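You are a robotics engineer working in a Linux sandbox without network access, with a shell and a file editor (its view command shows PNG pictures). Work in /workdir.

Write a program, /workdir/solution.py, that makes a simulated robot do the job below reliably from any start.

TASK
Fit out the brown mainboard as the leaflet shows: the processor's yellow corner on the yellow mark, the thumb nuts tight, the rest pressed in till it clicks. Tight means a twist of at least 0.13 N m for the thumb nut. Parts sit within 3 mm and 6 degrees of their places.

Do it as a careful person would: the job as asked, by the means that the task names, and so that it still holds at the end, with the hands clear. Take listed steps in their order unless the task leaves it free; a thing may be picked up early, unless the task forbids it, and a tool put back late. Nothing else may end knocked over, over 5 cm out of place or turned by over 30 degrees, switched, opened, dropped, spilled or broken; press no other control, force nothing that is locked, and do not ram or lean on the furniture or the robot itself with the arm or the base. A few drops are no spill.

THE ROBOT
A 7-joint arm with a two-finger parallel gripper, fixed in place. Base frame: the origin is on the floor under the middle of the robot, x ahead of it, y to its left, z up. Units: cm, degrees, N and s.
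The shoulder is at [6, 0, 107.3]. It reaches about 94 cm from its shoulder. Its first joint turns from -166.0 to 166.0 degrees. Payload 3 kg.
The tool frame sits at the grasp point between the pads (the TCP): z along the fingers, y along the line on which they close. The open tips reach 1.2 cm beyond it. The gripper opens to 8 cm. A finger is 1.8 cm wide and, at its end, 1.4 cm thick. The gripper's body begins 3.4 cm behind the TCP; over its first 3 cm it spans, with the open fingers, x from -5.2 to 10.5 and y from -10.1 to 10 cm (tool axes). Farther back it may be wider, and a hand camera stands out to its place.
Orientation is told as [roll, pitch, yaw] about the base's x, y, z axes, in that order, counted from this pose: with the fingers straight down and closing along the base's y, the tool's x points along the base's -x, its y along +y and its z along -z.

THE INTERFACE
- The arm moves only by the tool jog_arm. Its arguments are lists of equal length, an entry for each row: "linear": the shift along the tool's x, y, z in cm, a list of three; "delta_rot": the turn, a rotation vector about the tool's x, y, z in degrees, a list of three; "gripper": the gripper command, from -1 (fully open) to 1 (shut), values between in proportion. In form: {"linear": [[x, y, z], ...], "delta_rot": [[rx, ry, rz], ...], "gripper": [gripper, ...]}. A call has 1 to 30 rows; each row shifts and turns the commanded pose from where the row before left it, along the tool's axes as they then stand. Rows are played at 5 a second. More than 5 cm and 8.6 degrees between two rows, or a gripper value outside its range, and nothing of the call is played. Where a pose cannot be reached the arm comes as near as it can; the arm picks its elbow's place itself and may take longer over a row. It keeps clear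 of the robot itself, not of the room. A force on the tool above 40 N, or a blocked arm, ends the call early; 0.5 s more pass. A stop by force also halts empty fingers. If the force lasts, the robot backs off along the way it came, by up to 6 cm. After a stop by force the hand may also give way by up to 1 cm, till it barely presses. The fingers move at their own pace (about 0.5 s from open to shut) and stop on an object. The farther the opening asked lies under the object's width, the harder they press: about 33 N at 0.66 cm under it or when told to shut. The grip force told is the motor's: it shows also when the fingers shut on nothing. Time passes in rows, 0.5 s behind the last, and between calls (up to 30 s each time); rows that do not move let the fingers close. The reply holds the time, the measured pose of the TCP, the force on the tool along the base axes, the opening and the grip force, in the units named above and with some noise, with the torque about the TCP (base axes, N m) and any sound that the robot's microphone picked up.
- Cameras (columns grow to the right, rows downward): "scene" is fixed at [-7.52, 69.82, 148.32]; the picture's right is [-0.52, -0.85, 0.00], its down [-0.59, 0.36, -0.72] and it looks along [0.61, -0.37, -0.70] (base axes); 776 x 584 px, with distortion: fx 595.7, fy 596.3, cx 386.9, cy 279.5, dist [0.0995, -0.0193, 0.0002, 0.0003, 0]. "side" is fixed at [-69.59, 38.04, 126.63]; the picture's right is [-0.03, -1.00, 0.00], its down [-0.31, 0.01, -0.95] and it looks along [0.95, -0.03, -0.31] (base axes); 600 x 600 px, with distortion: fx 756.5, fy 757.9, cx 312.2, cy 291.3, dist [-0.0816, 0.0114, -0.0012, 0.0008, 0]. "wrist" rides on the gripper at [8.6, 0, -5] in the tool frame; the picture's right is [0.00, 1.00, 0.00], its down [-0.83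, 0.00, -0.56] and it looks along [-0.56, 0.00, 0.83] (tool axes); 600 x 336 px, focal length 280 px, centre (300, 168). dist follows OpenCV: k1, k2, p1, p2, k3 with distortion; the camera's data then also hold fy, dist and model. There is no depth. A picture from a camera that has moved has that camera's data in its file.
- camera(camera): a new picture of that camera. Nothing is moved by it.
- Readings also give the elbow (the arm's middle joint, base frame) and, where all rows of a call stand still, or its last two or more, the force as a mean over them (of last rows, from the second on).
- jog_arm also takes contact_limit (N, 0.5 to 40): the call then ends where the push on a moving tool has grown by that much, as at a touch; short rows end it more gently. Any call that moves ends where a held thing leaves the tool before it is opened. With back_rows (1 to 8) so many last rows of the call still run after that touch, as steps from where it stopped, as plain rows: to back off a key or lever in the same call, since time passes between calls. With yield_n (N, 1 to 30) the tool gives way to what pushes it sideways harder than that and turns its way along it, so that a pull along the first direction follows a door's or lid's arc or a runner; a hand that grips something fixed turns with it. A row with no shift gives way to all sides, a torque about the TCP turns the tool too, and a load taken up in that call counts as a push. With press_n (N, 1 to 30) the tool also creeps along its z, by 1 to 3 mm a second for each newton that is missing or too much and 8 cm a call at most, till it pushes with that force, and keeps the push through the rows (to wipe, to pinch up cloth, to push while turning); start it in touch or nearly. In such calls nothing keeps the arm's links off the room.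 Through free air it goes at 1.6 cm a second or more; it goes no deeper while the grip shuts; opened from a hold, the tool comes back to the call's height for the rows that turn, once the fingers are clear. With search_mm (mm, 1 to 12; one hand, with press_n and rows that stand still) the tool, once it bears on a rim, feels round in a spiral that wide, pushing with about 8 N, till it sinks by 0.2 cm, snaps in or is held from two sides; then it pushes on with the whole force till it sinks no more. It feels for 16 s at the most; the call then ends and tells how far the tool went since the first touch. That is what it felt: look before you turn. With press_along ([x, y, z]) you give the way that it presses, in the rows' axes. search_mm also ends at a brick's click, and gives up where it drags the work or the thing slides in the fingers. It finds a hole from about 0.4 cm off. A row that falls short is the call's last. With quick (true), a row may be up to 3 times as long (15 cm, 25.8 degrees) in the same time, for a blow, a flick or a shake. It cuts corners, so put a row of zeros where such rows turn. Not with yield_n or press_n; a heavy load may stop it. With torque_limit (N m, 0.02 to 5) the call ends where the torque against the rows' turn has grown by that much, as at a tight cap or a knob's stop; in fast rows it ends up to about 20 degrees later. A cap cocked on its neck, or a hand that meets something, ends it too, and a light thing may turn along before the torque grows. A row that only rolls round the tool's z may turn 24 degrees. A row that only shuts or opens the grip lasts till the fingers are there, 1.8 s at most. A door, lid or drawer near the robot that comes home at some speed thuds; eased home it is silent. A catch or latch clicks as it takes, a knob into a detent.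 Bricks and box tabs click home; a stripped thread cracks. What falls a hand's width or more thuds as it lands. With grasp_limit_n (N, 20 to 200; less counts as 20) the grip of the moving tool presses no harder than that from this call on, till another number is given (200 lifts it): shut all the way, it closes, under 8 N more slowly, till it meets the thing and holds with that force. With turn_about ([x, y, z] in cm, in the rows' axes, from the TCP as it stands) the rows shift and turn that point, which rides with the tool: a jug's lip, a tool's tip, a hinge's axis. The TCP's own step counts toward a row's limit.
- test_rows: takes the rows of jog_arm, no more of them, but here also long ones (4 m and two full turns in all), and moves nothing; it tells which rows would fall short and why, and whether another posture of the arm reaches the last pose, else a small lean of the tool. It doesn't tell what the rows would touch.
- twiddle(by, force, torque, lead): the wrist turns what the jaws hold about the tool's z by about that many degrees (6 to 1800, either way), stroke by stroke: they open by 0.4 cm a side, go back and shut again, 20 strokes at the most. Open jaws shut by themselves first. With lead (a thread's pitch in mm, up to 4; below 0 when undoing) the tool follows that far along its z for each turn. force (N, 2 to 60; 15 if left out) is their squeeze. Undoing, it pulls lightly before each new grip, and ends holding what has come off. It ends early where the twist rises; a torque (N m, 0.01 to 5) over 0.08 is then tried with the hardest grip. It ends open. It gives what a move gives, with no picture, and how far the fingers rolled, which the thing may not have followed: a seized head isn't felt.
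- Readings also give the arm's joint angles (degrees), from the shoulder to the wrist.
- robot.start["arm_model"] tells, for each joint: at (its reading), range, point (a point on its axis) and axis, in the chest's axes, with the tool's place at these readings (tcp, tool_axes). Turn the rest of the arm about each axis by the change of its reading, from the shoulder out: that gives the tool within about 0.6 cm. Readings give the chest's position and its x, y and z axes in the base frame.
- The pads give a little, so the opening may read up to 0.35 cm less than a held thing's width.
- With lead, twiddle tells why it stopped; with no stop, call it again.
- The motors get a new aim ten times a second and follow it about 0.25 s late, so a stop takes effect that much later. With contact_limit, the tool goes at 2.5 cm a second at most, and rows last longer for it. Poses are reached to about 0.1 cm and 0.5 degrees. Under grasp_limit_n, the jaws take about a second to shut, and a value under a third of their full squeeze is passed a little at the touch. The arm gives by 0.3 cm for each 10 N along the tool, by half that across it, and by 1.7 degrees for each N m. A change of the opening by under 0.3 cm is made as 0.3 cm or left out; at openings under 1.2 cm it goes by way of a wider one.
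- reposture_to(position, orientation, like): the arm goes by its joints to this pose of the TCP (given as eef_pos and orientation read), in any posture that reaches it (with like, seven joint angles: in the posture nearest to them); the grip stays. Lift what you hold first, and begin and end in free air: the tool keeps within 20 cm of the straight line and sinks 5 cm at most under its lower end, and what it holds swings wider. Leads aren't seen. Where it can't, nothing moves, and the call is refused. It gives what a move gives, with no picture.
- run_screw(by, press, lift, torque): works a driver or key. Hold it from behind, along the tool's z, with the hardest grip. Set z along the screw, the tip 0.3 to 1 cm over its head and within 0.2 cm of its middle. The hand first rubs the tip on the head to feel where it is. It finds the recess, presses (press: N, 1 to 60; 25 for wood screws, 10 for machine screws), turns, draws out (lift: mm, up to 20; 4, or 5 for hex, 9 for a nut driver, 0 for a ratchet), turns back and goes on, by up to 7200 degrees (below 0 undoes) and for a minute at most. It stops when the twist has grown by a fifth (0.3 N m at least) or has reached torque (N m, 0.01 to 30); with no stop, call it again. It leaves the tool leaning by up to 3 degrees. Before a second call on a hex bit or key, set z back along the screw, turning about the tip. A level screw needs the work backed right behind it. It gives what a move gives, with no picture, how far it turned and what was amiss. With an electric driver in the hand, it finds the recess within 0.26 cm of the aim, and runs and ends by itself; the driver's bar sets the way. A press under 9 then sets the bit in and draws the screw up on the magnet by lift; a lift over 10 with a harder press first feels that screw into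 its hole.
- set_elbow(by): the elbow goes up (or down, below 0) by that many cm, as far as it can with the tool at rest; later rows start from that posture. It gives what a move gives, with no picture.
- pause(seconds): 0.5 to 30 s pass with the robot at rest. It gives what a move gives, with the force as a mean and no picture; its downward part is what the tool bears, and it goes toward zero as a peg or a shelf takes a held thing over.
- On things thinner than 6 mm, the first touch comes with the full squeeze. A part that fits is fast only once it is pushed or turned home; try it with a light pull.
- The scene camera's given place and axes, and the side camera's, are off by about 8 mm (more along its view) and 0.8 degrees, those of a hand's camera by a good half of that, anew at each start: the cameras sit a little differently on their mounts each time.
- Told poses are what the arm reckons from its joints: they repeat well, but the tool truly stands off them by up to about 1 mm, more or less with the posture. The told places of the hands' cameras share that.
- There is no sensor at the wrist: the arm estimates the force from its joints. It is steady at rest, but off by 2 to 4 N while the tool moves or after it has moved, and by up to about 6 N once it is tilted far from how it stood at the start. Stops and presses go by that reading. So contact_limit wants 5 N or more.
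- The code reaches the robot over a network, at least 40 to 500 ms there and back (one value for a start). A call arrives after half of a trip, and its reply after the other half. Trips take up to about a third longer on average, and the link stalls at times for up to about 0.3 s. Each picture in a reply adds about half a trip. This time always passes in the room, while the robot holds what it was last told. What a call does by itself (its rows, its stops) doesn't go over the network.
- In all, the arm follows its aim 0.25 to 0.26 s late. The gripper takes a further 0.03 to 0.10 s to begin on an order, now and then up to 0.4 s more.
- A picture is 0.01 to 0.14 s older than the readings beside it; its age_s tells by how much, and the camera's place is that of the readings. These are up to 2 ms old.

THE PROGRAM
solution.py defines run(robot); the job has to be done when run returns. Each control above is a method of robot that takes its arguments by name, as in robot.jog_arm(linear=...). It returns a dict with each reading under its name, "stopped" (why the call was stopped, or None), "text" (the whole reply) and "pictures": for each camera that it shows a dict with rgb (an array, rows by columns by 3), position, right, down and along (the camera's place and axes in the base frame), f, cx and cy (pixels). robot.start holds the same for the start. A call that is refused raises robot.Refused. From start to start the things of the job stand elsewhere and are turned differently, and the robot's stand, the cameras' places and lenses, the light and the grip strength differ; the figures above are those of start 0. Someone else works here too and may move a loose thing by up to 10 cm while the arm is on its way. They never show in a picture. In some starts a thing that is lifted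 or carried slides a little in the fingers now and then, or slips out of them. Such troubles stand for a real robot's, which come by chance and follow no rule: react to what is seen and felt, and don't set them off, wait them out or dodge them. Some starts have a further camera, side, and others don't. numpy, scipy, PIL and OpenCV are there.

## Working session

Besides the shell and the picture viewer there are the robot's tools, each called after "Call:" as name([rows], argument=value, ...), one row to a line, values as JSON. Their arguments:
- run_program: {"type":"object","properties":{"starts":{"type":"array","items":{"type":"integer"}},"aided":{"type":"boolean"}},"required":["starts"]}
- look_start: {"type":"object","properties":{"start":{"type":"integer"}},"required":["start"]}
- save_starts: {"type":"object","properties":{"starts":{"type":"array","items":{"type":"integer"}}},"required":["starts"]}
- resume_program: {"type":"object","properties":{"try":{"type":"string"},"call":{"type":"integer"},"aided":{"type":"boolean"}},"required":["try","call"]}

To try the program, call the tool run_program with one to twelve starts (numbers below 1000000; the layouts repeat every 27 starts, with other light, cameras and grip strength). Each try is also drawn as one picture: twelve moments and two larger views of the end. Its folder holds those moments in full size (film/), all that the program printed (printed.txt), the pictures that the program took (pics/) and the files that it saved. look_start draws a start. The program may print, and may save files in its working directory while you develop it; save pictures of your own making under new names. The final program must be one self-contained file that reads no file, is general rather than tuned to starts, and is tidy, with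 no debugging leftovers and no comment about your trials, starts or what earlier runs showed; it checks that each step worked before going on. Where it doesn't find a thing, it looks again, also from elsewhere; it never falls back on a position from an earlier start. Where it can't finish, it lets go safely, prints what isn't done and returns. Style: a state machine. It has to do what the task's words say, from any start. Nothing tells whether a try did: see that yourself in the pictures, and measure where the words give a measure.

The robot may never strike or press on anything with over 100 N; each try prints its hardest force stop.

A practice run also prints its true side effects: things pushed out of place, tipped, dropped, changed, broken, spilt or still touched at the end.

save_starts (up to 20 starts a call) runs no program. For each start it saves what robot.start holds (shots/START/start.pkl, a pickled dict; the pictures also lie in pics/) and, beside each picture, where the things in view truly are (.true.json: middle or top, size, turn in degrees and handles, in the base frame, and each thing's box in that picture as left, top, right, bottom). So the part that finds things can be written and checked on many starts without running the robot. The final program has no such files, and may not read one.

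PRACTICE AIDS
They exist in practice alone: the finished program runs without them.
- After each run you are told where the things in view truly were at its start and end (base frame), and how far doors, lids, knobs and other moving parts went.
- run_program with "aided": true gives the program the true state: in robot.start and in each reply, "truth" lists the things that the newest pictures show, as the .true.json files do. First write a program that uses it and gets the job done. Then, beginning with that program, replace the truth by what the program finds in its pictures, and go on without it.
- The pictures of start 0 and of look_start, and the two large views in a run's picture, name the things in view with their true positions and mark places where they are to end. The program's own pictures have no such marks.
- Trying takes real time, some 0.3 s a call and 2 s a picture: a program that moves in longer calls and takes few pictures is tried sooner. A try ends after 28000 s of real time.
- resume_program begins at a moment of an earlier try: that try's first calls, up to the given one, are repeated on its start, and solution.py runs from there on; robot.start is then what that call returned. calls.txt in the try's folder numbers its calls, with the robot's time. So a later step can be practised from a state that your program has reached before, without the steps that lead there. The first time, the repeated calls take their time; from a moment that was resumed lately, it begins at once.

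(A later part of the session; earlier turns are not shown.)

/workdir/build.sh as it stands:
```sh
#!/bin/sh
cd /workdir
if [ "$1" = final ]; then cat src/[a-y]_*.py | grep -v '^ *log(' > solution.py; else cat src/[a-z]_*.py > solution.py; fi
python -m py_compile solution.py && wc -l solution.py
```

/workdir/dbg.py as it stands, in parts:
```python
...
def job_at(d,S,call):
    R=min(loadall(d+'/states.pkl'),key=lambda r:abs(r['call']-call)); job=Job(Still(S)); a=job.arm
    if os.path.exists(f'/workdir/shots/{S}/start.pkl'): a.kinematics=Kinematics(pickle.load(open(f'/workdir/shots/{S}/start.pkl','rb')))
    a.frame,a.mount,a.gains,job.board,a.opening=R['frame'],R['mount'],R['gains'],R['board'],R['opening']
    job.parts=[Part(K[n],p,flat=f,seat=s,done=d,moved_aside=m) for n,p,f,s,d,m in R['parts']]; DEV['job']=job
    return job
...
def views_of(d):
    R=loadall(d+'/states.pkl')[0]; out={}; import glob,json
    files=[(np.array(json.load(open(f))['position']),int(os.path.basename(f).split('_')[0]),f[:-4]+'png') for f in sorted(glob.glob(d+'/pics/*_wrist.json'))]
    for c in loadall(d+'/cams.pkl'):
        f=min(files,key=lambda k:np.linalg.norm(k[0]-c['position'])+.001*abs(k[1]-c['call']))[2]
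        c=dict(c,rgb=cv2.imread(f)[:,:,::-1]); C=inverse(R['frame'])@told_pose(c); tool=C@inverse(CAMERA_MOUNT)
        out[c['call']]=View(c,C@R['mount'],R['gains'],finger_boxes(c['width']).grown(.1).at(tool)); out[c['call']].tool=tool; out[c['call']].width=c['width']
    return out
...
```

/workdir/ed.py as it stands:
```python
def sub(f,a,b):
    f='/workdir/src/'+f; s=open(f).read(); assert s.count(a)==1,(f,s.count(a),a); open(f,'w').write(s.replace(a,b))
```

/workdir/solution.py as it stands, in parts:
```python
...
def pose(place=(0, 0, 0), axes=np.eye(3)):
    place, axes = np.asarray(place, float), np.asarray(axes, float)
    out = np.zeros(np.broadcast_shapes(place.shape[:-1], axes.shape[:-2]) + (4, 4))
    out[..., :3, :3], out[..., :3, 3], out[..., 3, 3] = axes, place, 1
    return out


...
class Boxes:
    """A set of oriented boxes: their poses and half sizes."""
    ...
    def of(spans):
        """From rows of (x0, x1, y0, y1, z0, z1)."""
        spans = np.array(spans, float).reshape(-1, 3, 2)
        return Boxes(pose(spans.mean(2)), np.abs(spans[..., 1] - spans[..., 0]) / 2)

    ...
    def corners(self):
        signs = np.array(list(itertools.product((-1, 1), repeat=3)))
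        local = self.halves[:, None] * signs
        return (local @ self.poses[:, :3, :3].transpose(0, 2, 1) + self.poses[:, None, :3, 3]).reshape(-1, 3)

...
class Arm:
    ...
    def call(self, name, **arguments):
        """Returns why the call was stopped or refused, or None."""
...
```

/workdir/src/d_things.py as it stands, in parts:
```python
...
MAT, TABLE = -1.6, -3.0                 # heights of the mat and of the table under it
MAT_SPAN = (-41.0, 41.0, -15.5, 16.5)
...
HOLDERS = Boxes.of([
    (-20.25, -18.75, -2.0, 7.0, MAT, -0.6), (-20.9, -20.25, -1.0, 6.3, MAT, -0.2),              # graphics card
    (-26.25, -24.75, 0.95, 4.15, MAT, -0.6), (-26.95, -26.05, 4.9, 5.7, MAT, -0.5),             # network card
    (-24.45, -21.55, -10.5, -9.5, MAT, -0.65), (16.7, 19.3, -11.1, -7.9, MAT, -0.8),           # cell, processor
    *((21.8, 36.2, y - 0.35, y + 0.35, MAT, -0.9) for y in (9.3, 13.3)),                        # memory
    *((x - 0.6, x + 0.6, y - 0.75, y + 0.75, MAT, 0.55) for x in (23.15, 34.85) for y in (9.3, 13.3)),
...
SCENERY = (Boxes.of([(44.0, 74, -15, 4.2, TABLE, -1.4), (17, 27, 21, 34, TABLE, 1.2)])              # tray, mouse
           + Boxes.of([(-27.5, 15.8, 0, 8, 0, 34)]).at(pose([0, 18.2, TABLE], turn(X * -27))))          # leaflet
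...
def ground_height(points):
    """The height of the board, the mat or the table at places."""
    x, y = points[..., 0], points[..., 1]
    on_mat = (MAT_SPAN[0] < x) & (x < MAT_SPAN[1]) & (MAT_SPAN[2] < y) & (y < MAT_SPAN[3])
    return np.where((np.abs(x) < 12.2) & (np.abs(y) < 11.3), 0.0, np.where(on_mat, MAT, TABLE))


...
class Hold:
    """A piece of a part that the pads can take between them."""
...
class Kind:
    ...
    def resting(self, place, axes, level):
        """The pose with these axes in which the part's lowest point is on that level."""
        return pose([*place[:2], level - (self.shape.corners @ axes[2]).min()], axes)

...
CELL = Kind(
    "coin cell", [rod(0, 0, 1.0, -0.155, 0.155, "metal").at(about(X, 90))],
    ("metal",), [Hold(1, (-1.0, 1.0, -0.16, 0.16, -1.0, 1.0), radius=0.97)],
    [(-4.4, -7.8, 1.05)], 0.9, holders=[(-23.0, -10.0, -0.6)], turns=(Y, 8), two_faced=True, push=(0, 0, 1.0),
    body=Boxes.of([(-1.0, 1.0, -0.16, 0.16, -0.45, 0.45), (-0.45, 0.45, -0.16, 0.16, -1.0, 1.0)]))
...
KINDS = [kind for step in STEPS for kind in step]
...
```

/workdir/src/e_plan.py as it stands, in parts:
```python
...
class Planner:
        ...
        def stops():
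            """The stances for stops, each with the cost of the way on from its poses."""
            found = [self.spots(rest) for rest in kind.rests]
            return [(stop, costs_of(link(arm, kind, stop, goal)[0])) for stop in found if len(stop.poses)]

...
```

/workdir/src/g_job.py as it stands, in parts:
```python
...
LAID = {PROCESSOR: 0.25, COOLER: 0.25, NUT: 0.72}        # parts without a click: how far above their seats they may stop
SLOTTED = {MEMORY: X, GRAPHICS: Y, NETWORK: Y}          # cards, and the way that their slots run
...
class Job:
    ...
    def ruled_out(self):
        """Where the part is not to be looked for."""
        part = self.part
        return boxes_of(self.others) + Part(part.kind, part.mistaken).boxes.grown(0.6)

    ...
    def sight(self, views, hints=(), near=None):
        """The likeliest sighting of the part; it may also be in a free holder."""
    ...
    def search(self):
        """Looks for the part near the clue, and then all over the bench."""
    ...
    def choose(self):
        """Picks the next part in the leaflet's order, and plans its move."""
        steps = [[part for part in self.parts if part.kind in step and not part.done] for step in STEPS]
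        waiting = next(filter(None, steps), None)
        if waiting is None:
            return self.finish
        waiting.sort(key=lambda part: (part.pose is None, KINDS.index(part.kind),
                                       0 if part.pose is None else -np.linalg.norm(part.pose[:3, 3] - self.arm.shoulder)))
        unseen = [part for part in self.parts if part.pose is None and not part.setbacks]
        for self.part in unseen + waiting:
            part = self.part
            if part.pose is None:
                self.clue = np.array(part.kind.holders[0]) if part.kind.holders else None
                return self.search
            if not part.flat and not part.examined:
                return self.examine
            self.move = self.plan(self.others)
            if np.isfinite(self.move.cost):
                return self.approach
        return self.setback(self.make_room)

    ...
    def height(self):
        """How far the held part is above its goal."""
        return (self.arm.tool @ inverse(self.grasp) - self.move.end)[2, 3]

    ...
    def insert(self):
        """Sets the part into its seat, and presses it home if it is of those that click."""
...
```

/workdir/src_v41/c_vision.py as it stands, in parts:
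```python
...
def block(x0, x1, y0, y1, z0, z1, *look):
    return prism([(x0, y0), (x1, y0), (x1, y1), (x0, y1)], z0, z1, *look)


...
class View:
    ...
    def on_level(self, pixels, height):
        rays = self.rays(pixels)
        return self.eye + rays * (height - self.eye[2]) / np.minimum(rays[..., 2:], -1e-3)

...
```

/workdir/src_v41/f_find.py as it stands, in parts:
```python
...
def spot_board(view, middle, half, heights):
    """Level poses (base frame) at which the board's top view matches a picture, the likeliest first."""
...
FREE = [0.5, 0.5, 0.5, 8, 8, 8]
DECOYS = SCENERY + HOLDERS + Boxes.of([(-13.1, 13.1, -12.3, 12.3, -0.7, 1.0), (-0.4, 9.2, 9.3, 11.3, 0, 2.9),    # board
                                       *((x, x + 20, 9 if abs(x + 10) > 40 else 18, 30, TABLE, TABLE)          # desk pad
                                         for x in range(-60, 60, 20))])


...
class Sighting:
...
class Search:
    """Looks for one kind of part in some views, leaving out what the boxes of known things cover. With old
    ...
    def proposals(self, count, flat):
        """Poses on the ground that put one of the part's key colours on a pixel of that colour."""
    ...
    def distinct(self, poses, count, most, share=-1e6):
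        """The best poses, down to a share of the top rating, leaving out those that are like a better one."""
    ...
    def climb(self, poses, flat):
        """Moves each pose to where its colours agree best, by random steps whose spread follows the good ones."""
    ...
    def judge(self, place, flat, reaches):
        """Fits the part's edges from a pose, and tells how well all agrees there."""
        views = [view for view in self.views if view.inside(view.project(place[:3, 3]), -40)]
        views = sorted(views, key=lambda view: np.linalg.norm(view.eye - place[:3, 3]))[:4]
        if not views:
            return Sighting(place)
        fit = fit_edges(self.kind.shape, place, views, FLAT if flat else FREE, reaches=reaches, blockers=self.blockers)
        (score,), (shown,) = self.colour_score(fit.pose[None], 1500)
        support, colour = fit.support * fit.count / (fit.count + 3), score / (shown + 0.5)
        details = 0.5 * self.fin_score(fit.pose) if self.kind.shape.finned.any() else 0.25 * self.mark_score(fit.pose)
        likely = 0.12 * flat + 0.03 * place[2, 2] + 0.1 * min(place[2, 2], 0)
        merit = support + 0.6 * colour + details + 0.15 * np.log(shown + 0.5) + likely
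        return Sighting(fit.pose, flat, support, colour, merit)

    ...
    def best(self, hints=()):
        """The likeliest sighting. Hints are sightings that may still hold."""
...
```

```bash
cd /workdir && cat src/c_vision.py
```

```text
# ---------------------------------------------------------------------------------------------
# Shapes and pictures
# ---------------------------------------------------------------------------------------------

# How the materials look once the grey mat is made neutral: red, green, blue.
COLOURS = {
    "black": (26, 26, 26), "brown": (50, 45, 42), "slate": (50, 51, 52), "metal": (115, 115, 115),
    "white": (150, 147, 140), "gold": (110, 86, 28), "orange": (120, 58, 22), "red": (100, 32, 29),
    "green": (36, 68, 42), "teal": (26, 62, 59), "blue": (44, 72, 110), "navy": (26, 30, 42),
}
NAMES = list(COLOURS)
UNKNOWN = -1


def shade(rgb):
    """Log brightness, and the log colour that is left without it."""
    logs = np.log(np.maximum(rgb, 0) + np.float32(8))
    light = logs.mean(-1)
    return light, logs - light[..., None]


LIGHTS, HUES = shade(np.array(list(COLOURS.values()), np.float32))
VIVID = np.linalg.norm(HUES, axis=1) > 0.33


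def likeness(hue, colour):
    """From 0 to 1: how well log colours suit the materials with these numbers, whatever the light."""
    size = np.linalg.norm(HUES[colour], axis=-1)
    total = np.sum(hue * hue, -1)
    along = np.sum(hue * HUES[colour], -1) / np.maximum(size, 1e-3)
    across = np.maximum(total - along ** 2, 0) / (0.04 + 0.22 * np.maximum(along, 0)) ** 2
    vivid = np.clip((along + 0.02) / (0.05 + 0.2 * size ** 2) - 1, 0, 1) * np.exp(-across / 2)
    return np.where(VIVID[colour], vivid, np.exp(-total / 0.1))


@dataclass
class Solid:
    """A convex body between two polygons. A "plain" one shows all its edges, a "finned" one (fins up,
    along y) only its outline, and a "vague" one none."""
    lower: np.ndarray
    upper: np.ndarray
    colour: str
    finish: str = "plain"

    def at(self, t):
        return Solid(apply(t, self.lower), apply(t, self.upper), self.colour, self.finish)


def prism(outline, z0, z1, *look):
    return Solid(*(np.c_[outline, np.full(len(outline), z)] for z in (z0, z1)), *look)


def block(x0, x1, y0, y1, z0, z1, *look):
    return prism([(x0, y0), (x1, y0), (x1, y1), (x0, y1)], z0, z1, *look)


def rod(x, y, radius, z0, z1, *look):
    angles = np.linspace(0, 2 * np.pi, 8 + 4 * int(radius / 0.25), endpoint=False)
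    return prism(np.c_[x + radius * np.cos(angles), y + radius * np.sin(angles)], z0, z1, *look)


class Shape:
    """Coloured solids, with points along their edges."""

    def __init__(self, solids, spacing=0.2):
        self.solids, self.faces, self.firsts = solids, [], []
        normals, colours, finned, edges = [], [], [], []
        for solid in solids:
            low, up, first, n = solid.lower, solid.upper, len(self.faces), len(solid.lower)
            faces = [np.array([low[k - 1], low[k], up[k], up[k - 1]]) for k in range(n)] + [low, up]
            for face in faces:
                normal = unit(np.cross(face[1] - face[0], face[2] - face[1]))
                normals.append(normal * np.sign(normal @ (face.mean(0) - (low + up).mean(0) / 2)))
            for k in range(n if solid.finish != "vague" else 0):
                edges += [(low[k - 1], low[k], first + k, first + n), (up[k - 1], up[k], first + k, first + n + 1),
                          (low[k], up[k], first + k, first + (k + 1) % n)]
            self.firsts.append(first)
            self.faces += faces
            colours += [NAMES.index(solid.colour)] * len(faces)
            finned += [solid.finish == "finned"] * len(faces)
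        self.normals, self.colours, self.finned = np.array(normals), np.array(colours), np.array(finned)
        self.offsets = np.array([n @ face[0] for n, face in zip(self.normals, self.faces)])
        self.corners = np.concatenate(self.faces)
        a, b, *sides = (np.array(column) for column in zip(*edges))
        counts = np.maximum(1, np.round(np.linalg.norm(b - a, axis=1) / spacing)).astype(int)
        edge = np.repeat(np.arange(len(a)), counts)
        share = np.concatenate([(np.arange(n) + 0.5) / n for n in counts])[:, None]
        points = a[edge] + share * (b - a)[edge]
        bare = ~self.contains(points, -0.01)
        self.points, self.tangents = points[bare], unit(b - a)[edge][bare]
        self.sides = np.array(sides).T[edge][bare]
        self.sharp = (np.prod(self.normals[self.sides], 1).sum(1) < 0.6) & ~self.finned[self.sides[:, 0]]

    def contains(self, points, margin=0.0):
        return (np.maximum.reduceat(points @ self.normals.T - self.offsets, self.firsts, 1) < margin).any(1)

    def patches(self):
        """Points spread evenly over the bare surface, the faces that they lie on, and the area of each."""
        triangles = [(k, face[0], face[i - 1], face[i]) for k, face in enumerate(self.faces) for i in range(2, len(face))]
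        face, a, b, c = (np.array(column) for column in zip(*triangles))
        areas = np.cumsum(np.linalg.norm(np.cross(b - a, c - a), axis=1) / 2)
        count = 3000
        k = np.searchsorted(areas, RANDOM.random(count) * areas[-1])
        s, t = np.sort(RANDOM.random((2, count, 1)), 0)
        points = a[k] * s + b[k] * (t - s) + c[k] * (1 - t)
        bare = ~self.contains(points + 0.005 * self.normals[face[k]])
        return points[bare], face[k][bare], areas[-1] / count

    def cast(self, origins, rays):
        """For each ray, how many of its lengths away it first meets the shape, and which face."""
        slope = (rays @ self.normals.T + 1e-9).astype(np.float32)
        t = (self.offsets - origins @ self.normals.T).astype(np.float32) / slope
        entering = np.where(slope < 0, t, -np.inf)
        near = np.maximum.reduceat(entering, self.firsts, 1)
        far = np.minimum.reduceat(np.where(slope > 0, t, np.inf), self.firsts, 1)
        first = np.where((near < far) & (near > 0), near, np.inf).min(1)
        return first, np.argmax(entering == first[:, None], 1)


class View:
    """A picture, white-balanced, with its camera's pose."""

    def __init__(self, data, camera, gains=(1, 1, 1), fingers=None):
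        self.image = data["rgb"].astype(np.float32) * np.array(gains, np.float32)
        self.pose, self.fingers = camera, fingers
        self.focus = np.array([data["f"], data.get("fy", data["f"])])
        self.centre = np.array([data["cx"], data["cy"]]) - 0.5
        self.distortion = data.get("dist")
        self.size = np.array(self.image.shape[1::-1])

    @property
    def eye(self):
        return self.pose[:3, 3]

    def project(self, points):
        local = (points - self.eye) @ self.pose[:3, :3]
        flat = local[..., :2] / np.maximum(local[..., 2:], 1e-3)
        if self.distortion is not None:
            square = np.minimum(np.sum(flat * flat, -1, keepdims=True), 1)
            flat = flat * (1 + self.distortion[0] * square + self.distortion[1] * square ** 2)
        return flat * self.focus + self.centre

    def rays(self, pixels):
        flat = (pixels - self.centre) / self.focus
        return np.concatenate([flat, np.ones_like(flat[..., :1])], -1) @ self.pose[:3, :3].T

    def on_level(self, pixels, height):
        rays = self.rays(pixels)
        return self.eye + rays * (height - self.eye[2]) / np.minimum(rays[..., 2:], -1e-3)

    def inside(self, pixels, border=3):
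        return np.all((pixels >= border) & (pixels <= self.size - 1 - border), -1)

    def sample(self, pixels, image=None):
        """The picture's values at a two-dimensional array of pixels."""
        return cv2.remap(self.image if image is None else image, pixels.astype(np.float32), None,
                         cv2.INTER_LINEAR, borderMode=cv2.BORDER_REPLICATE)

    def covered(self, boxes):
        """Which pixels these boxes cover."""
        mask = np.zeros(self.image.shape[:2], np.uint8)
        for corners in boxes.corners().reshape(-1, 8, 3):
            if ((corners - self.eye) @ self.pose[:3, 2]).max() > 0:
                outline = cv2.convexHull(np.clip(self.project(corners), -1e6, 1e6).round().astype(np.int32))
                cv2.fillConvexPoly(mask, outline, 1)
        return mask > 0

    def background(self, level):
        """For each pixel, the brightness of the bare ground around it."""
        small = np.clip(level[::4, ::4], 0, 255).astype(np.uint8)
        mat = ground_height(self.on_level(4 * np.dstack(np.indices(small.shape)[::-1]), MAT)) == MAT
        ground = cv2.medianBlur(small, 41)
        if mat.any():
            ground[mat] = cv2.medianBlur(np.where(mat, small, np.median(small[mat]).astype(np.uint8)), 41)[mat]
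        return cv2.resize(ground, tuple(self.size))

    def evidence(self):
        """For each pixel and material, from -1 to 1: how it speaks for that material and against the ground."""
        light, hue = shade(cv2.GaussianBlur(self.image, None, 0.7))
        level = np.exp(light) - 8
        above = light - np.log(self.background(level) + 8.0)
        grain = np.sqrt(cv2.GaussianBlur((light - cv2.GaussianBlur(light, None, 1.5)) ** 2, None, 2.0))
        tinted = np.clip((np.linalg.norm(hue, axis=2) - 0.22) / 0.2, 0, 1)
        dark = np.clip((52 - level) / 20, -1, 1)
        shiny = np.interp(above, [-0.9, -0.6, -0.25, -0.06, 0.02, 0.19], [-0.15, 0.3, 0.3, -0.15, -0.15, 0.7])
        bright = shiny + np.clip(grain / 0.06 - 0.5, 0, 0.7)
        maps = []
        for k, name in enumerate(NAMES):
            if VIVID[k]:
                unclear = np.clip((16 - level) / 8, 0, 1) + np.clip((level - 150) / 40, 0, 0.8)
                maps.append(np.maximum(2 * likeness(hue, k) - 1, unclear - 1))
            elif name == "navy":
                blue = np.clip((hue[..., 2] - hue[..., 0] - 0.03) / 0.12, -0.3, 1)
                maps.append(np.clip((75 - level) / 40, -1.5, 0.5) + 0.8 * blue - 2 * tinted * (blue < 0.5))
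            else:
                maps.append((np.minimum(bright, 1) if name in ("metal", "white") else 0.5 * dark) - 1.3 * tinted)
        return np.clip(np.dstack(maps), -1, 1).astype(np.float16)

    def clear(self, points):
        """Which points are in the picture and not behind a finger."""
        seen = self.inside(self.project(points))
        if self.fingers is not None:
            seen &= self.fingers.cast(self.eye, points - self.eye) > 1
        return seen


def level_grid(middle, half, step):
    """Points of a level square, as rows along y and columns along x."""
    line = np.arange(-half, half + step / 2, step)
    return np.dstack([*np.meshgrid(line, line), np.zeros((len(line),) * 2)]) + middle


def trace_edges(shape, place, view, reach, blockers=None):
    """The shape's edge points that a view shows, their normals in the picture, and the three likeliest
    edges across each within `reach` pixels: their offsets and their scores."""
    eye = apply(inverse(place), view.eye)
    facing = (shape.normals @ eye > shape.offsets)[shape.sides]
    points = apply(place, shape.points)
    k = np.flatnonzero((facing[:, 0] != facing[:, 1]) | (facing[:, 0] & shape.sharp))
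    k = k[view.clear(points[k])]
    if blockers is not None:
        k = k[blockers.cast(view.eye, points[k] - view.eye) > 0.995]
    k = k[shape.cast(eye, shape.points[k] - eye)[0] > 0.998]
    pixels = view.project(points[k])
    tangents = unit(view.project(points[k] + 0.05 * shape.tangents[k] @ place[:3, :3].T) - pixels)
    normals = tangents[:, ::-1] * [1, -1]
    beside = []
    for offset in (-2.0, -0.5, 0.5, 2.0):
        depth, face = shape.cast(eye, view.rays(pixels + offset * normals) @ place[:3, :3])
        beside.append((np.where(np.isfinite(depth), shape.colours[face], UNKNOWN), shape.normals[face]))
    (far_left, _), (left, left_normal), (right, right_normal), (far_right, _) = beside
    plain = (left == right) & ((left == UNKNOWN) | (np.sum(left_normal * right_normal, 1) > 0.8))
    keep = ~plain & (left == far_left) & (right == far_right)
    k, pixels, tangents, normals, left, right = (a[keep] for a in (k, pixels, tangents, normals, left, right))
    if not len(k):
        return k, pixels, normals, np.zeros((0, 3)), np.zeros((0, 3))

    steps = np.arange(-reach - 2, reach + 2.1, 0.5)
    line = pixels[:, None] + steps[:, None] * normals[:, None]
    profile = sum(view.sample(line + along * tangents[:, None]) for along in (-1.2, 0, 1.2)) / 3
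    slope = np.linalg.norm(profile[:, 4:-2] - profile[:, 2:-4], axis=2)
    before, here, after = slope[:, :-2], slope[:, 1:-1], slope[:, 2:]
    offsets = steps[4:-4] + 0.25 * (after - before) / np.maximum(2 * here - before - after, 1e-3)
    light, hue = shade(profile)
    rise = light[:, 7:-1] - light[:, 1:-7]
    contrast = np.sqrt(rise ** 2 + np.sum((hue[:, 7:-1] - hue[:, 1:-7]) ** 2, 2))
    scores = ((here >= before) & (here > after)) * contrast ** 2 / (contrast ** 2 + 0.15 ** 2)
    scores = scores * here / (here + 0.25 * here.max(1, keepdims=True) + 1e-3)
    for own, other, near, far in ((left, right, hue[:, :-8], hue[:, 8:]), (right, left, hue[:, 8:], hue[:, :-8])):
        known = (own != UNKNOWN)[:, None]
        scores *= np.where(known, 0.25 + 0.75 * likeness(near, own[:, None]), 1)
        scores *= np.where(known & (VIVID[own] & (own != other))[:, None], 1 - 0.8 * likeness(far, own[:, None]), 1)
    expected = np.where((left != UNKNOWN) & (right != UNKNOWN), LIGHTS[right] - LIGHTS[left], 0)[:, None]
    scores *= np.where((np.abs(expected) > 0.7) & (expected * rise < 0), 0.1, 1)
    scores *= np.where(left == right, 0.5, 1)[:, None]
    best = np.argsort(-scores, 1)[:, :3]
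    return k, pixels, normals, np.take_along_axis(offsets, best, 1), np.take_along_axis(scores, best, 1)


@dataclass
class Fit:
    pose: np.ndarray
    support: float                      # the share of the expected edge points that the pictures bear out
    count: int                          # how many were expected
    mount: np.ndarray                   # how the camera had to be moved on the hand


def fit_edges(shape, place, views, slack, axes=np.eye(3), reaches=(8, 4, 2), blockers=None):
    """Moves a shape till its edges lie on those in the pictures. `slack` tells how far it may be off
    along and about the given axes; six more numbers let the views' camera move on its mount too."""
    free = len(slack)
    total, mount, support, count = np.zeros(12), np.eye(4), 0.0, 0
    stiffness = np.diag(1 / np.maximum(slack, 1e-4) ** 2)
    for reach in reaches:
        rates, offsets, scores = [], [], []
        for view in views:
            k, pixels, normals, found, score = trace_edges(shape, place, view, reach, blockers)
            points, moves = apply(place, shape.points[k]), []
            for rows, pivot in ((axes.T, place[:3, 3]), (-view.pose[:3, :3].T, view.eye))[:free // 6]:
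                moves += [np.broadcast_to(a, points.shape) for a in rows]
                moves += [np.radians(np.cross(a, points - pivot)) for a in rows]
            rates.append(np.sum((view.project(points + 0.01 * np.array(moves)) - pixels) * normals, 2).T / 0.01)
            offsets.append(found)
            scores.append(score)
        rates, offsets, scores = (np.concatenate(a) for a in (rates, offsets, scores))
        change, count = np.zeros(12), len(rates)
        for spread in np.geomspace(0.6 * reach, max(0.2 * reach, 0.5), 12):
            weights = scores * np.exp(-0.5 * ((offsets - (rates @ change[:free])[:, None]) / spread) ** 2)
            support = float(np.minimum(weights.sum(1) / 0.25, 1).sum()) / max(count, 1)
            weights /= (weights.sum(1, keepdims=True) + 0.15) * (1 + spread) ** 2
            change[:free] = np.linalg.solve(rates.T @ (rates * weights.sum(1, keepdims=True)) + stiffness,
                                            rates.T @ np.sum(weights * offsets, 1) - stiffness @ total[:free])
        total += change
        place = pose(place[:3, 3] + axes @ change[:3], turn(axes @ change[3:6]) @ place[:3, :3])
        nudge = pose(change[6:9], turn(change[9:]))
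        mount = mount @ nudge
        for view in views:
            view.pose = view.pose @ nudge
    return Fit(place, support, count, mount)
```

```bash
cd /workdir && for f in src/[a-y]_*.py; do awk -v f=$f 'length>120 && $0 !~ /^ *log\(/ {print f":"FNR":"$0}' $f; done
```

```text
src/c_vision.py:102:        triangles = [(k, face[0], face[i - 1], face[i]) for k, face in enumerate(self.faces) for i in range(2, len(face))]
src/d_things.py:139:    ("green", "gold"), [Hold(0, (-1.88, 1.88, -1.2, 1.2, -0.25, -0.03)), Hold(1, (-0.9, 0.9, -2.26, 2.26, -0.25, -0.03), 0.2)],
src/d_things.py:163:    [block(-2.8, 2.8, -2.9, 2.9, -1.1, 1.0, "metal", "finned"), block(-1.9, 1.9, -1.9, 1.9, -1.6, -1.1, "metal", "vague"),
src/d_things.py:175:    ("gold",), [Hold(0, (-0.87, 0.87, -0.3, 0.3, 0.65, 1.85), 0, 0.6), Hold(0, (-0.46, 0.46, -0.3, 0.3, -1.9, 0.5), 2, 0.7)],
src/e_plan.py:236:        level = np.all((ground_height(corners) == ground_height(spots)[:, None, None]) & (corners[..., 1] > MAT_SPAN[2]), 2)
src/e_plan.py:259:        """The part's next move towards one of the seats, by way of up to two stops. Its cost is that of the whole way."""
src/f_find.py:36:    points = np.array([(side * x, y, MAT) for side in (1, -1) for x in np.arange(13.6, 17, 0.5) for y in range(-12, 12)])
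src/f_find.py:46:                                       *((x, x + 20, 9 if abs(x + 10) > 40 else 18, 30, TABLE, TABLE)          # desk pad
src/f_find.py:101:            weights *= mask[row, column] * ~((points[k, :, 2] < MAT - 0.4) & (ground_height(view.on_level(pixels, MAT)) > TABLE))
src/f_find.py:168:        poses = self.climb(np.concatenate([self.distinct(self.proposals(5000, flat), 80, 16 if flat else 8), seeds]), flat)
src/f_find.py:172:                others = np.array([self.kind.resting(first[:3, 3], t[:3, :3], ground_height(first[:3, 3])) for t in others])
src/f_find.py:231:                score += weight * (least - abs(stripes) if abs(normal[0]) > 0.5 or normal[2] < -0.5 else stripes - least)
src/g_job.py:19:LAID = {PROCESSOR: 0.25, COOLER: 0.25, NUT: 0.72}        # parts without a click: how far above their seats they may stop
src/g_job.py:132:        sighting = Search(kind, views, self.ruled_out(), near).best([*hints, *(Sighting(place, True) for place in free)])
src/g_job.py:278:        guesses = [self.board] + [guess for view in views for guess in spot_board(view, self.board[:3, 3], 30, [0.0])[:1]]
src/g_job.py:302:                                       0 if part.pose is None else -np.linalg.norm(part.pose[:3, 3] - self.arm.shoulder)))
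src/g_job.py:564:        if arm.clicked or self.height() < LAID.get(kind, 0.55 if kind in SLOTTED else 0.3) or self.jams and not kind.rests:
src/g_job.py:626:        return fit.support > 0.35 and np.hypot(*off[:2]) < 0.25 and off[2] < LAID.get(part.kind, 0.5) + 0.1 and angle < 5
src/g_job.py:663:            tight = tight or "torque asked for" in (arm.call("twiddle", by=900, lead=0.8, torque=torque, force=40) or "")
```

```bash
cd /workdir && cat > /tmp/e5.py <<'EOF'
import sys; sys.path.insert(0,'/workdir')
from ed import sub
sub('c_vision.py','''        triangles = [(k, face[0], face[i - 1], face[i]) for k, face in enumerate(self.faces) for i in range(2, len(face))]
''','''        triangles = [(k, face[0], face[i - 1], face[i])
                     for k, face in enumerate(self.faces) for i in range(2, len(face))]
''')
sub('d_things.py','''    ("green", "gold"), [Hold(0, (-1.88, 1.88, -1.2, 1.2, -0.25, -0.03)), Hold(1,''','''    ("green", "gold"),
    [Hold(0, (-1.88, 1.88, -1.2, 1.2, -0.25, -0.03)), Hold(1,''')
sub('d_things.py','''"metal", "finned"), block(-1.9, 1.9, -1.9, 1.9, -1.6, -1.1, "metal", "vague"),''','''"metal", "finned"),
     block(-1.9, 1.9, -1.9, 1.9, -1.6, -1.1, "metal", "vague"),''')
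sub('d_things.py','''    ("gold",), [Hold(0, (-0.87''','''    ("gold",),
    [Hold(0, (-0.87''')
sub('e_plan.py','''        level = np.all((ground_height(corners) == ground_height(spots)[:, None, None]) & (corners[..., 1] > MAT_SPAN[2]), 2)
''','''        same = ground_height(corners) == ground_height(spots)[:, None, None]
        level = np.all(same & (corners[..., 1] > MAT_SPAN[2]), 2)
''')
sub('e_plan.py','''towards one of the seats, by way of up to two stops. Its cost is that of the whole way."""''','''towards one of the seats, by up to two stops, with the cost of the whole way."""''')
sub('f_find.py','''    points = np.array([(side * x, y, MAT) for side in (1, -1) for x in np.arange(13.6, 17, 0.5) for y in range(-12, 12)])
''','''    points = np.array([(side * x, y, MAT)
                       for side in (1, -1) for x in np.arange(13.6, 17, 0.5) for y in range(-12, 12)])
''')
sub('f_find.py','''DECOYS = SCENERY + HOLDERS + Boxes.of([(-13.1, 13.1, -12.3, 12.3, -0.7, 1.0), (-0.4, 9.2, 9.3, 11.3, 0, 2.9),    # board
                                       *((x, x + 20, 9 if abs(x + 10) > 40 else 18, 30, TABLE, TABLE)          # desk pad
                                         for x in range(-60, 60, 20))])
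''','''DECOYS = SCENERY + HOLDERS + Boxes.of([
    (-13.1, 13.1, -12.3, 12.3, -0.7, 1.0), (-0.4, 9.2, 9.3, 11.3, 0, 2.9),                              # board, ports
    *((x, x + 20, 9 if abs(x + 10) > 40 else 18, 30, TABLE, TABLE) for x in range(-60, 60, 20))])       # desk pad
''')
sub('f_find.py','''            weights *= mask[row, column] * ~((points[k, :, 2] < MAT - 0.4) & (ground_height(view.on_level(pixels, MAT)) > TABLE))
''','''            behind_mat = (points[k, :, 2] < MAT - 0.4) & (ground_height(view.on_level(pixels, MAT)) > TABLE)
            weights *= mask[row, column] * ~behind_mat
''')
sub('f_find.py','''        poses = self.climb(np.concatenate([self.distinct(self.proposals(5000, flat), 80, 16 if flat else 8), seeds]), flat)
''','''        poses = self.distinct(self.proposals(5000, flat), 80, 16 if flat else 8)
        poses = self.climb(np.concatenate([poses, seeds]), flat)
''')
sub('f_find.py','''                others = np.array([self.kind.resting(first[:3, 3], t[:3, :3], ground_height(first[:3, 3])) for t in others])
''','''                level = ground_height(first[:3, 3])
                others = np.array([self.kind.resting(first[:3, 3], t[:3, :3], level) for t in others])
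''')
sub('f_find.py','''                score += weight * (least - abs(stripes) if abs(normal[0]) > 0.5 or normal[2] < -0.5 else stripes - least)
''','''                smooth = abs(normal[0]) > 0.5 or normal[2] < -0.5
                score += weight * (least - abs(stripes) if smooth else stripes - least)
''')
sub('g_job.py','''NUT: 0.72}        # parts without a click: how far above their seats they may stop''','''NUT: 0.72}       # parts without a click: how high over the seat they may stop''')
sub('g_job.py','''        sighting = Search(kind, views, self.ruled_out(), near).best([*hints, *(Sighting(place, True) for place in free)])
''','''        hints = [*hints, *(Sighting(place, True) for place in free)]
        sighting = Search(kind, views, self.ruled_out(), near).best(hints)
''')
sub('g_job.py','''        guesses = [self.board] + [guess for view in views for guess in spot_board(view, self.board[:3, 3], 30, [0.0])[:1]]
''','''        guesses = [self.board] + [spot_board(view, self.board[:3, 3], 30, [0.0])[0] for view in views]
''')
sub('g_job.py','''        waiting.sort(key=lambda part: (part.pose is None, KINDS.index(part.kind),
                                       0 if part.pose is None else -np.linalg.norm(part.pose[:3, 3] - self.arm.shoulder)))
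''','''        shoulder = self.arm.shoulder
        waiting.sort(key=lambda part: (part.pose is None, KINDS.index(part.kind),
                                       0 if part.pose is None else -np.linalg.norm(part.pose[:3, 3] - shoulder)))
''')
sub('g_job.py','''        if arm.clicked or self.height() < LAID.get(kind, 0.55 if kind in SLOTTED else 0.3) or self.jams and not kind.rests:
''','''        down = self.height() < LAID.get(kind, 0.55 if kind in SLOTTED else 0.3)
        if arm.clicked or down or self.jams and not kind.rests:
''')
sub('g_job.py','''        return fit.support > 0.35 and np.hypot(*off[:2]) < 0.25 and off[2] < LAID.get(part.kind, 0.5) + 0.1 and angle < 5
''','''        down = off[2] < LAID.get(part.kind, 0.5) + 0.1
        return fit.support > 0.35 and np.hypot(*off[:2]) < 0.25 and down and angle < 5
''')
sub('g_job.py','''            tight = tight or "torque asked for" in (arm.call("twiddle", by=900, lead=0.8, torque=torque, force=40) or "")
''','''            if not tight:
                tight = "torque asked for" in (arm.call("twiddle", by=900, lead=0.8, torque=torque, force=40) or "")
''')
EOF
python /tmp/e5.py && ./build.sh final && awk 'length>120' solution.py; ./build.sh && (OMP_NUM_THREADS=1 python fake.py 3 > /tmp/f3.txt 2>&1 & OMP_NUM_THREADS=1 python fake.py 24 jam=cell > /tmp/f24.txt 2>&1; wait); tail -4 /tmp/f3.txt /tmp/f24.txt
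```

```text
2227 solution.py
2321 solution.pytail: option used in invalid context -- 4
```

```bash
cd /workdir && for f in /tmp/f3.txt /tmp/f24.txt; do tail -n 5 $f; done; grep "cell" /tmp/fake24/log.txt | cut -c1-160 | head -30
```

```text
The board is fitted out.
real 114 setbacks []
3 clock 700 unseated [] unused []
Not done: coin cell, finned cooler, thumb nut, thumb nut, thumb nut, thumb nut, orange fan, memory stick, memory stick, graphics card, network card
real 152 setbacks [('coin cell', 8)]
24 clock 256 unseated ['orange fan', 'memory stick', 'memory stick', 'finned cooler', 'graphics card', 'network card', 'thumb nut', 'thumb nut', 'thumb nut', 'thumb nut', 'coin cell'] unused [['jam', 'cell']]
27 t44 #15 sight [sup 0.49 col 0.86 m 1.40 flat  at [-10.8   7.1   0.2] up [-0.  1.  0.]] coin cell
79 t118  plan coin cell cost 5.3 skew (0, 0) w 2.0 at [ 0.    1.12 -0.63] lean 0 yaw -0 -> prop [16.6 -9.5 -0.5] lean 40 yaw -90
79 t118  == approach coin cell
81 t121  == search coin cell
88 t135 #28 sight [sup 0.58 col 0.53 m 1.21 flat  at [-12.2 -11.9  -1.4] up [0. 1. 0.]] coin cell
92 t141 #29 sight [sup 0.57 col 0.67 m 1.21 flat  at [19.5 -9.3 -1.4] up [-0.  1. -0.]] coin cell
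92 t141  == choose coin cell
92 t141  plan coin cell NONE
96 t148  plan coin cell NONE
113 t174  plan coin cell NONE
113 t174  == make_room coin cell
113 t174  plan coin cell NONE
113 t174  plan coin cell NONE
113 t174  plan coin cell NONE
130 t195  plan coin cell NONE
130 t195  == make_room coin cell
130 t195  plan coin cell NONE
130 t195  plan coin cell NONE
130 t195  plan coin cell NONE
147 t214  plan coin cell NONE
147 t214  == make_room coin cell
147 t214  plan coin cell NONE
147 t214  plan coin cell NONE
147 t214  plan coin cell NONE
164 t235  plan coin cell NONE
164 t235  == make_room coin cell
164 t235  plan coin cell NONE
164 t235  plan coin cell NONE
164 t235  plan coin cell NONE
181 t255  plan coin cell NONE
```

```bash
cd /workdir && cat > t57.py <<'EOF'
from dbg import *
import glob,re,io,contextlib
log=lambda *a,**k:None
for d in sorted(glob.glob('runs/034_*')+glob.glob('runs/017_*')+glob.glob('runs/016_*'))[int(sys.argv[1])::2]:
  S=int(d.split('start')[1]); L=open(d+'/log.txt').read()
  a=int(re.search(r'(\d+) t\d+ +== survey',L).group(1)); b=int(re.search(r'(\d+) t\d+ #\d+ sight',L).group(1))
  V=views_of(d); views=[v for c,v in V.items() if a<c<=b]
  j=job_at(d,S,0); j.part=p=next(q for q in j.parts if q.kind is CELL); p.pose=None
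  s=j.sight(views); s2=Search(CELL,views,j.ruled_out()).best([])
  print(d,len(views),fmt(s),'| no hint',fmt(s2),flush=True)
EOF
(OMP_NUM_THREADS=1 python t57.py 0 > /tmp/a.txt 2>&1 & OMP_NUM_THREADS=1 python t57.py 1 > /tmp/b.txt 2>&1; wait); sort /tmp/a.txt /tmp/b.txt | sed 's/runs\///; s/ up \[[^]]*\]//g'
```

```text
016_start27 6 [sup 0.79 col 0.69 m 1.66 flat  at [-23.  -10.   -0.6]] | no hint [sup 0.59 col 0.38 m 1.19 flat  at [42.6 16.5 -2.8]]
016_start28 6 [sup 0.73 col 0.64 m 1.58 flat  at [-22.9 -10.1  -0.6]] | no hint [sup 0.45 col 0.64 m 1.27 flat  at [-22.4   6.2  -1.4]]
016_start29 6 [sup 0.75 col 0.74 m 1.66 flat  at [-22.9 -10.   -0.6]] | no hint [sup 0.62 col 0.69 m 1.49 flat  at [-23.4  -9.7  -1.4]]
016_start34 6 [sup 0.79 col 0.72 m 1.68 flat  at [-22.9 -10.   -0.6]] | no hint [sup 0.68 col 0.39 m 1.30 flat  at [46.3 16.  -2.8]]
016_start39 6 [sup 0.77 col 0.74 m 1.67 flat  at [-23.  -10.1  -0.6]] | no hint [sup 0.59 col 0.50 m 1.29 flat  at [49.5  0.5 -2.8]]
016_start40 6 [sup 0.72 col 0.71 m 1.61 flat  at [-23.  -10.1  -0.6]] | no hint [sup 0.66 col 0.54 m 1.27 flat  at [ 5.6 12.3 -1.4]]
016_start42 6 [sup 0.78 col 0.69 m 1.66 flat  at [-22.9 -10.   -0.6]] | no hint [sup 0.64 col 0.55 m 1.35 flat  at [42.4 16.5 -2.8]]
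016_start44 6 [sup 0.82 col 0.72 m 1.72 flat  at [-22.9 -10.1  -0.6]] | no hint [sup 0.56 col 0.66 m 1.30 FREE  at [-22.9  -9.8  -1.3]]
016_start45 6 [sup 0.78 col 0.72 m 1.68 flat  at [-23.  -10.   -0.6]] | no hint [sup 0.69 col 0.50 m 1.37 flat  at [19.2  9.9 -1.4]]
016_start49 6 [sup 0.71 col 0.62 m 1.48 flat  at [-23.2 -10.   -0.6]] | no hint [sup 0.63 col 0.73 m 1.45 flat  at [ 5.5 12.4 -1.5]]
016_start51 6 [sup 0.63 col 0.51 m 1.22 flat  at [-23.2 -10.   -0.6]] | no hint [sup 0.52 col 0.51 m 1.21 flat  at [24.5 18.6 -2.8]]
016_start53 6 [sup 0.85 col 0.71 m 1.73 flat  at [-23.  -10.1  -0.6]] | no hint [sup 0.70 col 0.49 m 1.38 flat  at [42.4 16.6 -2.8]]
017_start31 6 [sup 0.82 col 0.67 m 1.70 flat  at [-23.2 -10.   -0.6]] | no hint [sup 0.60 col 0.48 m 1.23 flat  at [42.5 16.7 -2.8]]
017_start33 6 [sup 0.80 col 0.68 m 1.66 flat  at [-23.  -10.   -0.6]] | no hint [sup 0.72 col 0.60 m 1.35 flat  at [ 5.4 12.3 -1.4]]
017_start35 6 [sup 0.79 col 0.76 m 1.71 flat  at [-22.9 -10.   -0.6]] | no hint [sup 0.65 col 0.57 m 1.37 flat  at [42.5 16.6 -2.8]]
017_start37 6 [sup 0.69 col 0.69 m 1.52 flat  at [-23.   -9.9  -0.6]] | no hint [sup 0.57 col 0.54 m 1.30 flat  at [-11.9  11.8  -1.5]]
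017_start38 6 [sup 0.79 col 0.77 m 1.72 flat  at [-22.9 -10.   -0.6]] | no hint [sup 0.51 col 0.84 m 1.48 flat  at [-25.5   1.9  -1.4]]
017_start43 6 [sup 0.78 col 0.70 m 1.63 flat  at [-22.9 -10.   -0.6]] | no hint [sup 0.69 col 0.56 m 1.41 flat  at [21.2  7.  -1.4]]
017_start46 6 [sup 0.80 col 0.78 m 1.75 flat  at [-23.2 -10.   -0.6]] | no hint [sup 0.65 col 0.74 m 1.47 flat  at [ 5.5 12.4 -1.5]]
017_start47 6 [sup 0.81 col 0.73 m 1.71 flat  at [-22.9 -10.   -0.6]] | no hint [sup 0.60 col 0.34 m 1.17 flat  at [42.5 16.5 -2.8]]
017_start48 6 [sup 0.73 col 0.72 m 1.60 flat  at [-22.9 -10.1  -0.6]] | no hint [sup 0.63 col 0.42 m 1.28 flat  at [49.5  0.5 -2.8]]
017_start50 6 [sup 0.79 col 0.73 m 1.66 flat  at [-23.1 -10.   -0.6]] | no hint [sup 0.52 col 0.70 m 1.34 flat  at [-22.4  -9.7  -1.4]]
017_start52 6 [sup 0.82 col 0.75 m 1.71 flat  at [-22.9 -10.   -0.6]] | no hint [sup 0.51 col 0.74 m 1.40 flat  at [-28.4 -16.7  -2.8]]
017_start72 6 [sup 0.74 col 0.76 m 1.68 flat  at [-22.9 -10.   -0.6]] | no hint [sup 0.58 col 0.51 m 1.22 flat  at [42.4 16.4 -2.8]]
034_start54 6 [sup 0.75 col 0.72 m 1.62 flat  at [-22.9 -10.   -0.6]] | no hint [sup 0.64 col 0.50 m 1.22 flat  at [ 5.6 12.3 -1.4]]
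034_start55 6 [sup 0.82 col 0.74 m 1.73 flat  at [-22.9 -10.   -0.6]] | no hint [sup 0.52 col 0.87 m 1.51 flat  at [-25.4   2.   -1.4]]
034_start58 6 [sup 0.70 col 0.67 m 1.54 flat  at [-22.9 -10.   -0.6]] | no hint [sup 0.66 col 0.54 m 1.26 flat  at [ 5.5 12.3 -1.4]]
034_start62 6 [sup 0.78 col 0.73 m 1.67 flat  at [-22.9 -10.1  -0.6]] | no hint [sup 0.51 col 0.84 m 1.48 flat  at [-25.4   1.8  -1.4]]
034_start63 6 [sup 0.73 col 0.70 m 1.58 flat  at [-23.  -10.   -0.6]] | no hint [sup 0.65 col 0.43 m 1.29 flat  at [42.5 16.5 -2.8]]
034_start64 6 [sup 0.72 col 0.67 m 1.53 flat  at [-22.9  -9.7  -0.6]] | no hint [sup 0.55 col 0.80 m 1.42 flat  at [48.9 -0.4 -2.8]]
034_start70 6 [sup 0.77 col 0.71 m 1.63 flat  at [-22.9 -10.1  -0.6]] | no hint [sup 0.62 col 0.51 m 1.31 flat  at [42.4 16.5 -2.8]]
034_start71 6 [sup 0.76 col 0.72 m 1.65 flat  at [-22.9 -10.1  -0.6]] | no hint [sup 0.63 col 0.60 m 1.36 flat  at [42.4 16.5 -2.8]]
034_start74 6 [sup 0.77 col 0.73 m 1.66 flat  at [-23.  -10.   -0.6]] | no hint [sup 0.67 col 0.53 m 1.24 FREE  at [42.5 16.5 -2.5]]
034_start77 6 [sup 0.78 col 0.76 m 1.69 flat  at [-23.  -10.   -0.6]] | no hint [sup 0.63 col 0.42 m 1.27 flat  at [49.4  0.5 -2.8]]
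034_start78 6 [sup 0.74 col 0.53 m 1.36 flat  at [-23.2 -10.   -0.6]] | no hint [sup 0.57 col 0.63 m 1.34 flat  at [44.7 14.7 -2.8]]
034_start79 6 [sup 0.75 col 0.62 m 1.56 flat  at [-23.1 -10.1  -0.6]] | no hint [sup 0.54 col 0.63 m 1.29 flat  at [16.8 11.3 -1.4]]
sight [sup 0.63 col 0.51 m 1.22 flat  at [-23.2 -10.   -0.6]] coin cell
sight [sup 0.69 col 0.69 m 1.52 flat  at [-23.   -9.9  -0.6]] coin cell
sight [sup 0.70 col 0.67 m 1.54 flat  at [-22.9 -10.   -0.6]] coin cell
sight [sup 0.71 col 0.62 m 1.48 flat  at [-23.2 -10.   -0.6]] coin cell
sight [sup 0.72 col 0.67 m 1.53 flat  at [-22.9  -9.7  -0.6]] coin cell
sight [sup 0.72 col 0.71 m 1.61 flat  at [-23.  -10.1  -0.6]] coin cell
sight [sup 0.73 col 0.64 m 1.58 flat  at [-22.9 -10.1  -0.6]] coin cell
sight [sup 0.73 col 0.70 m 1.58 flat  at [-23.  -10.   -0.6]] coin cell
sight [sup 0.73 col 0.72 m 1.60 flat  at [-22.9 -10.1  -0.6]] coin cell
sight [sup 0.74 col 0.53 m 1.36 flat  at [-23.2 -10.   -0.6]] coin cell
sight [sup 0.74 col 0.76 m 1.68 flat  at [-22.9 -10.   -0.6]] coin cell
sight [sup 0.75 col 0.62 m 1.56 flat  at [-23.1 -10.1  -0.6]] coin cell
sight [sup 0.75 col 0.72 m 1.62 flat  at [-22.9 -10.   -0.6]] coin cell
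sight [sup 0.75 col 0.74 m 1.66 flat  at [-22.9 -10.   -0.6]] coin cell
sight [sup 0.76 col 0.72 m 1.65 flat  at [-22.9 -10.1  -0.6]] coin cell
sight [sup 0.77 col 0.71 m 1.63 flat  at [-22.9 -10.1  -0.6]] coin cell
sight [sup 0.77 col 0.73 m 1.66 flat  at [-23.  -10.   -0.6]] coin cell
sight [sup 0.77 col 0.74 m 1.67 flat  at [-23.  -10.1  -0.6]] coin cell
sight [sup 0.78 col 0.69 m 1.66 flat  at [-22.9 -10.   -0.6]] coin cell
sight [sup 0.78 col 0.70 m 1.63 flat  at [-22.9 -10.   -0.6]] coin cell
sight [sup 0.78 col 0.72 m 1.68 flat  at [-23.  -10.   -0.6]] coin cell
sight [sup 0.78 col 0.73 m 1.67 flat  at [-22.9 -10.1  -0.6]] coin cell
sight [sup 0.78 col 0.76 m 1.69 flat  at [-23.  -10.   -0.6]] coin cell
sight [sup 0.79 col 0.69 m 1.66 flat  at [-23.  -10.   -0.6]] coin cell
sight [sup 0.79 col 0.72 m 1.68 flat  at [-22.9 -10.   -0.6]] coin cell
sight [sup 0.79 col 0.73 m 1.66 flat  at [-23.1 -10.   -0.6]] coin cell
sight [sup 0.79 col 0.76 m 1.71 flat  at [-22.9 -10.   -0.6]] coin cell
sight [sup 0.79 col 0.77 m 1.72 flat  at [-22.9 -10.   -0.6]] coin cell
sight [sup 0.80 col 0.68 m 1.66 flat  at [-23.  -10.   -0.6]] coin cell
sight [sup 0.80 col 0.78 m 1.75 flat  at [-23.2 -10.   -0.6]] coin cell
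sight [sup 0.81 col 0.73 m 1.71 flat  at [-22.9 -10.   -0.6]] coin cell
sight [sup 0.82 col 0.67 m 1.70 flat  at [-23.2 -10.   -0.6]] coin cell
sight [sup 0.82 col 0.72 m 1.72 flat  at [-22.9 -10.1  -0.6]] coin cell
sight [sup 0.82 col 0.74 m 1.73 flat  at [-22.9 -10.   -0.6]] coin cell
sight [sup 0.82 col 0.75 m 1.71 flat  at [-22.9 -10.   -0.6]] coin cell
sight [sup 0.85 col 0.71 m 1.73 flat  at [-23.  -10.1  -0.6]] coin cell
```

```bash
cd /workdir && cat > /tmp/e6.py <<'EOF'
import sys; sys.path.insert(0,'/workdir')
from ed import sub
sub('f_find.py','''        merit = support + 0.6''','''        if self.kind is CELL and flat and np.linalg.norm(fit.pose[:3, 3] - CELL.holders[0]) < 0.5:
            likely += 0.3               # many a grey spot elsewhere looks like it
        merit = support + 0.6''')
EOF
python /tmp/e6.py && ./build.sh
```

```text
2323 solution.py
```

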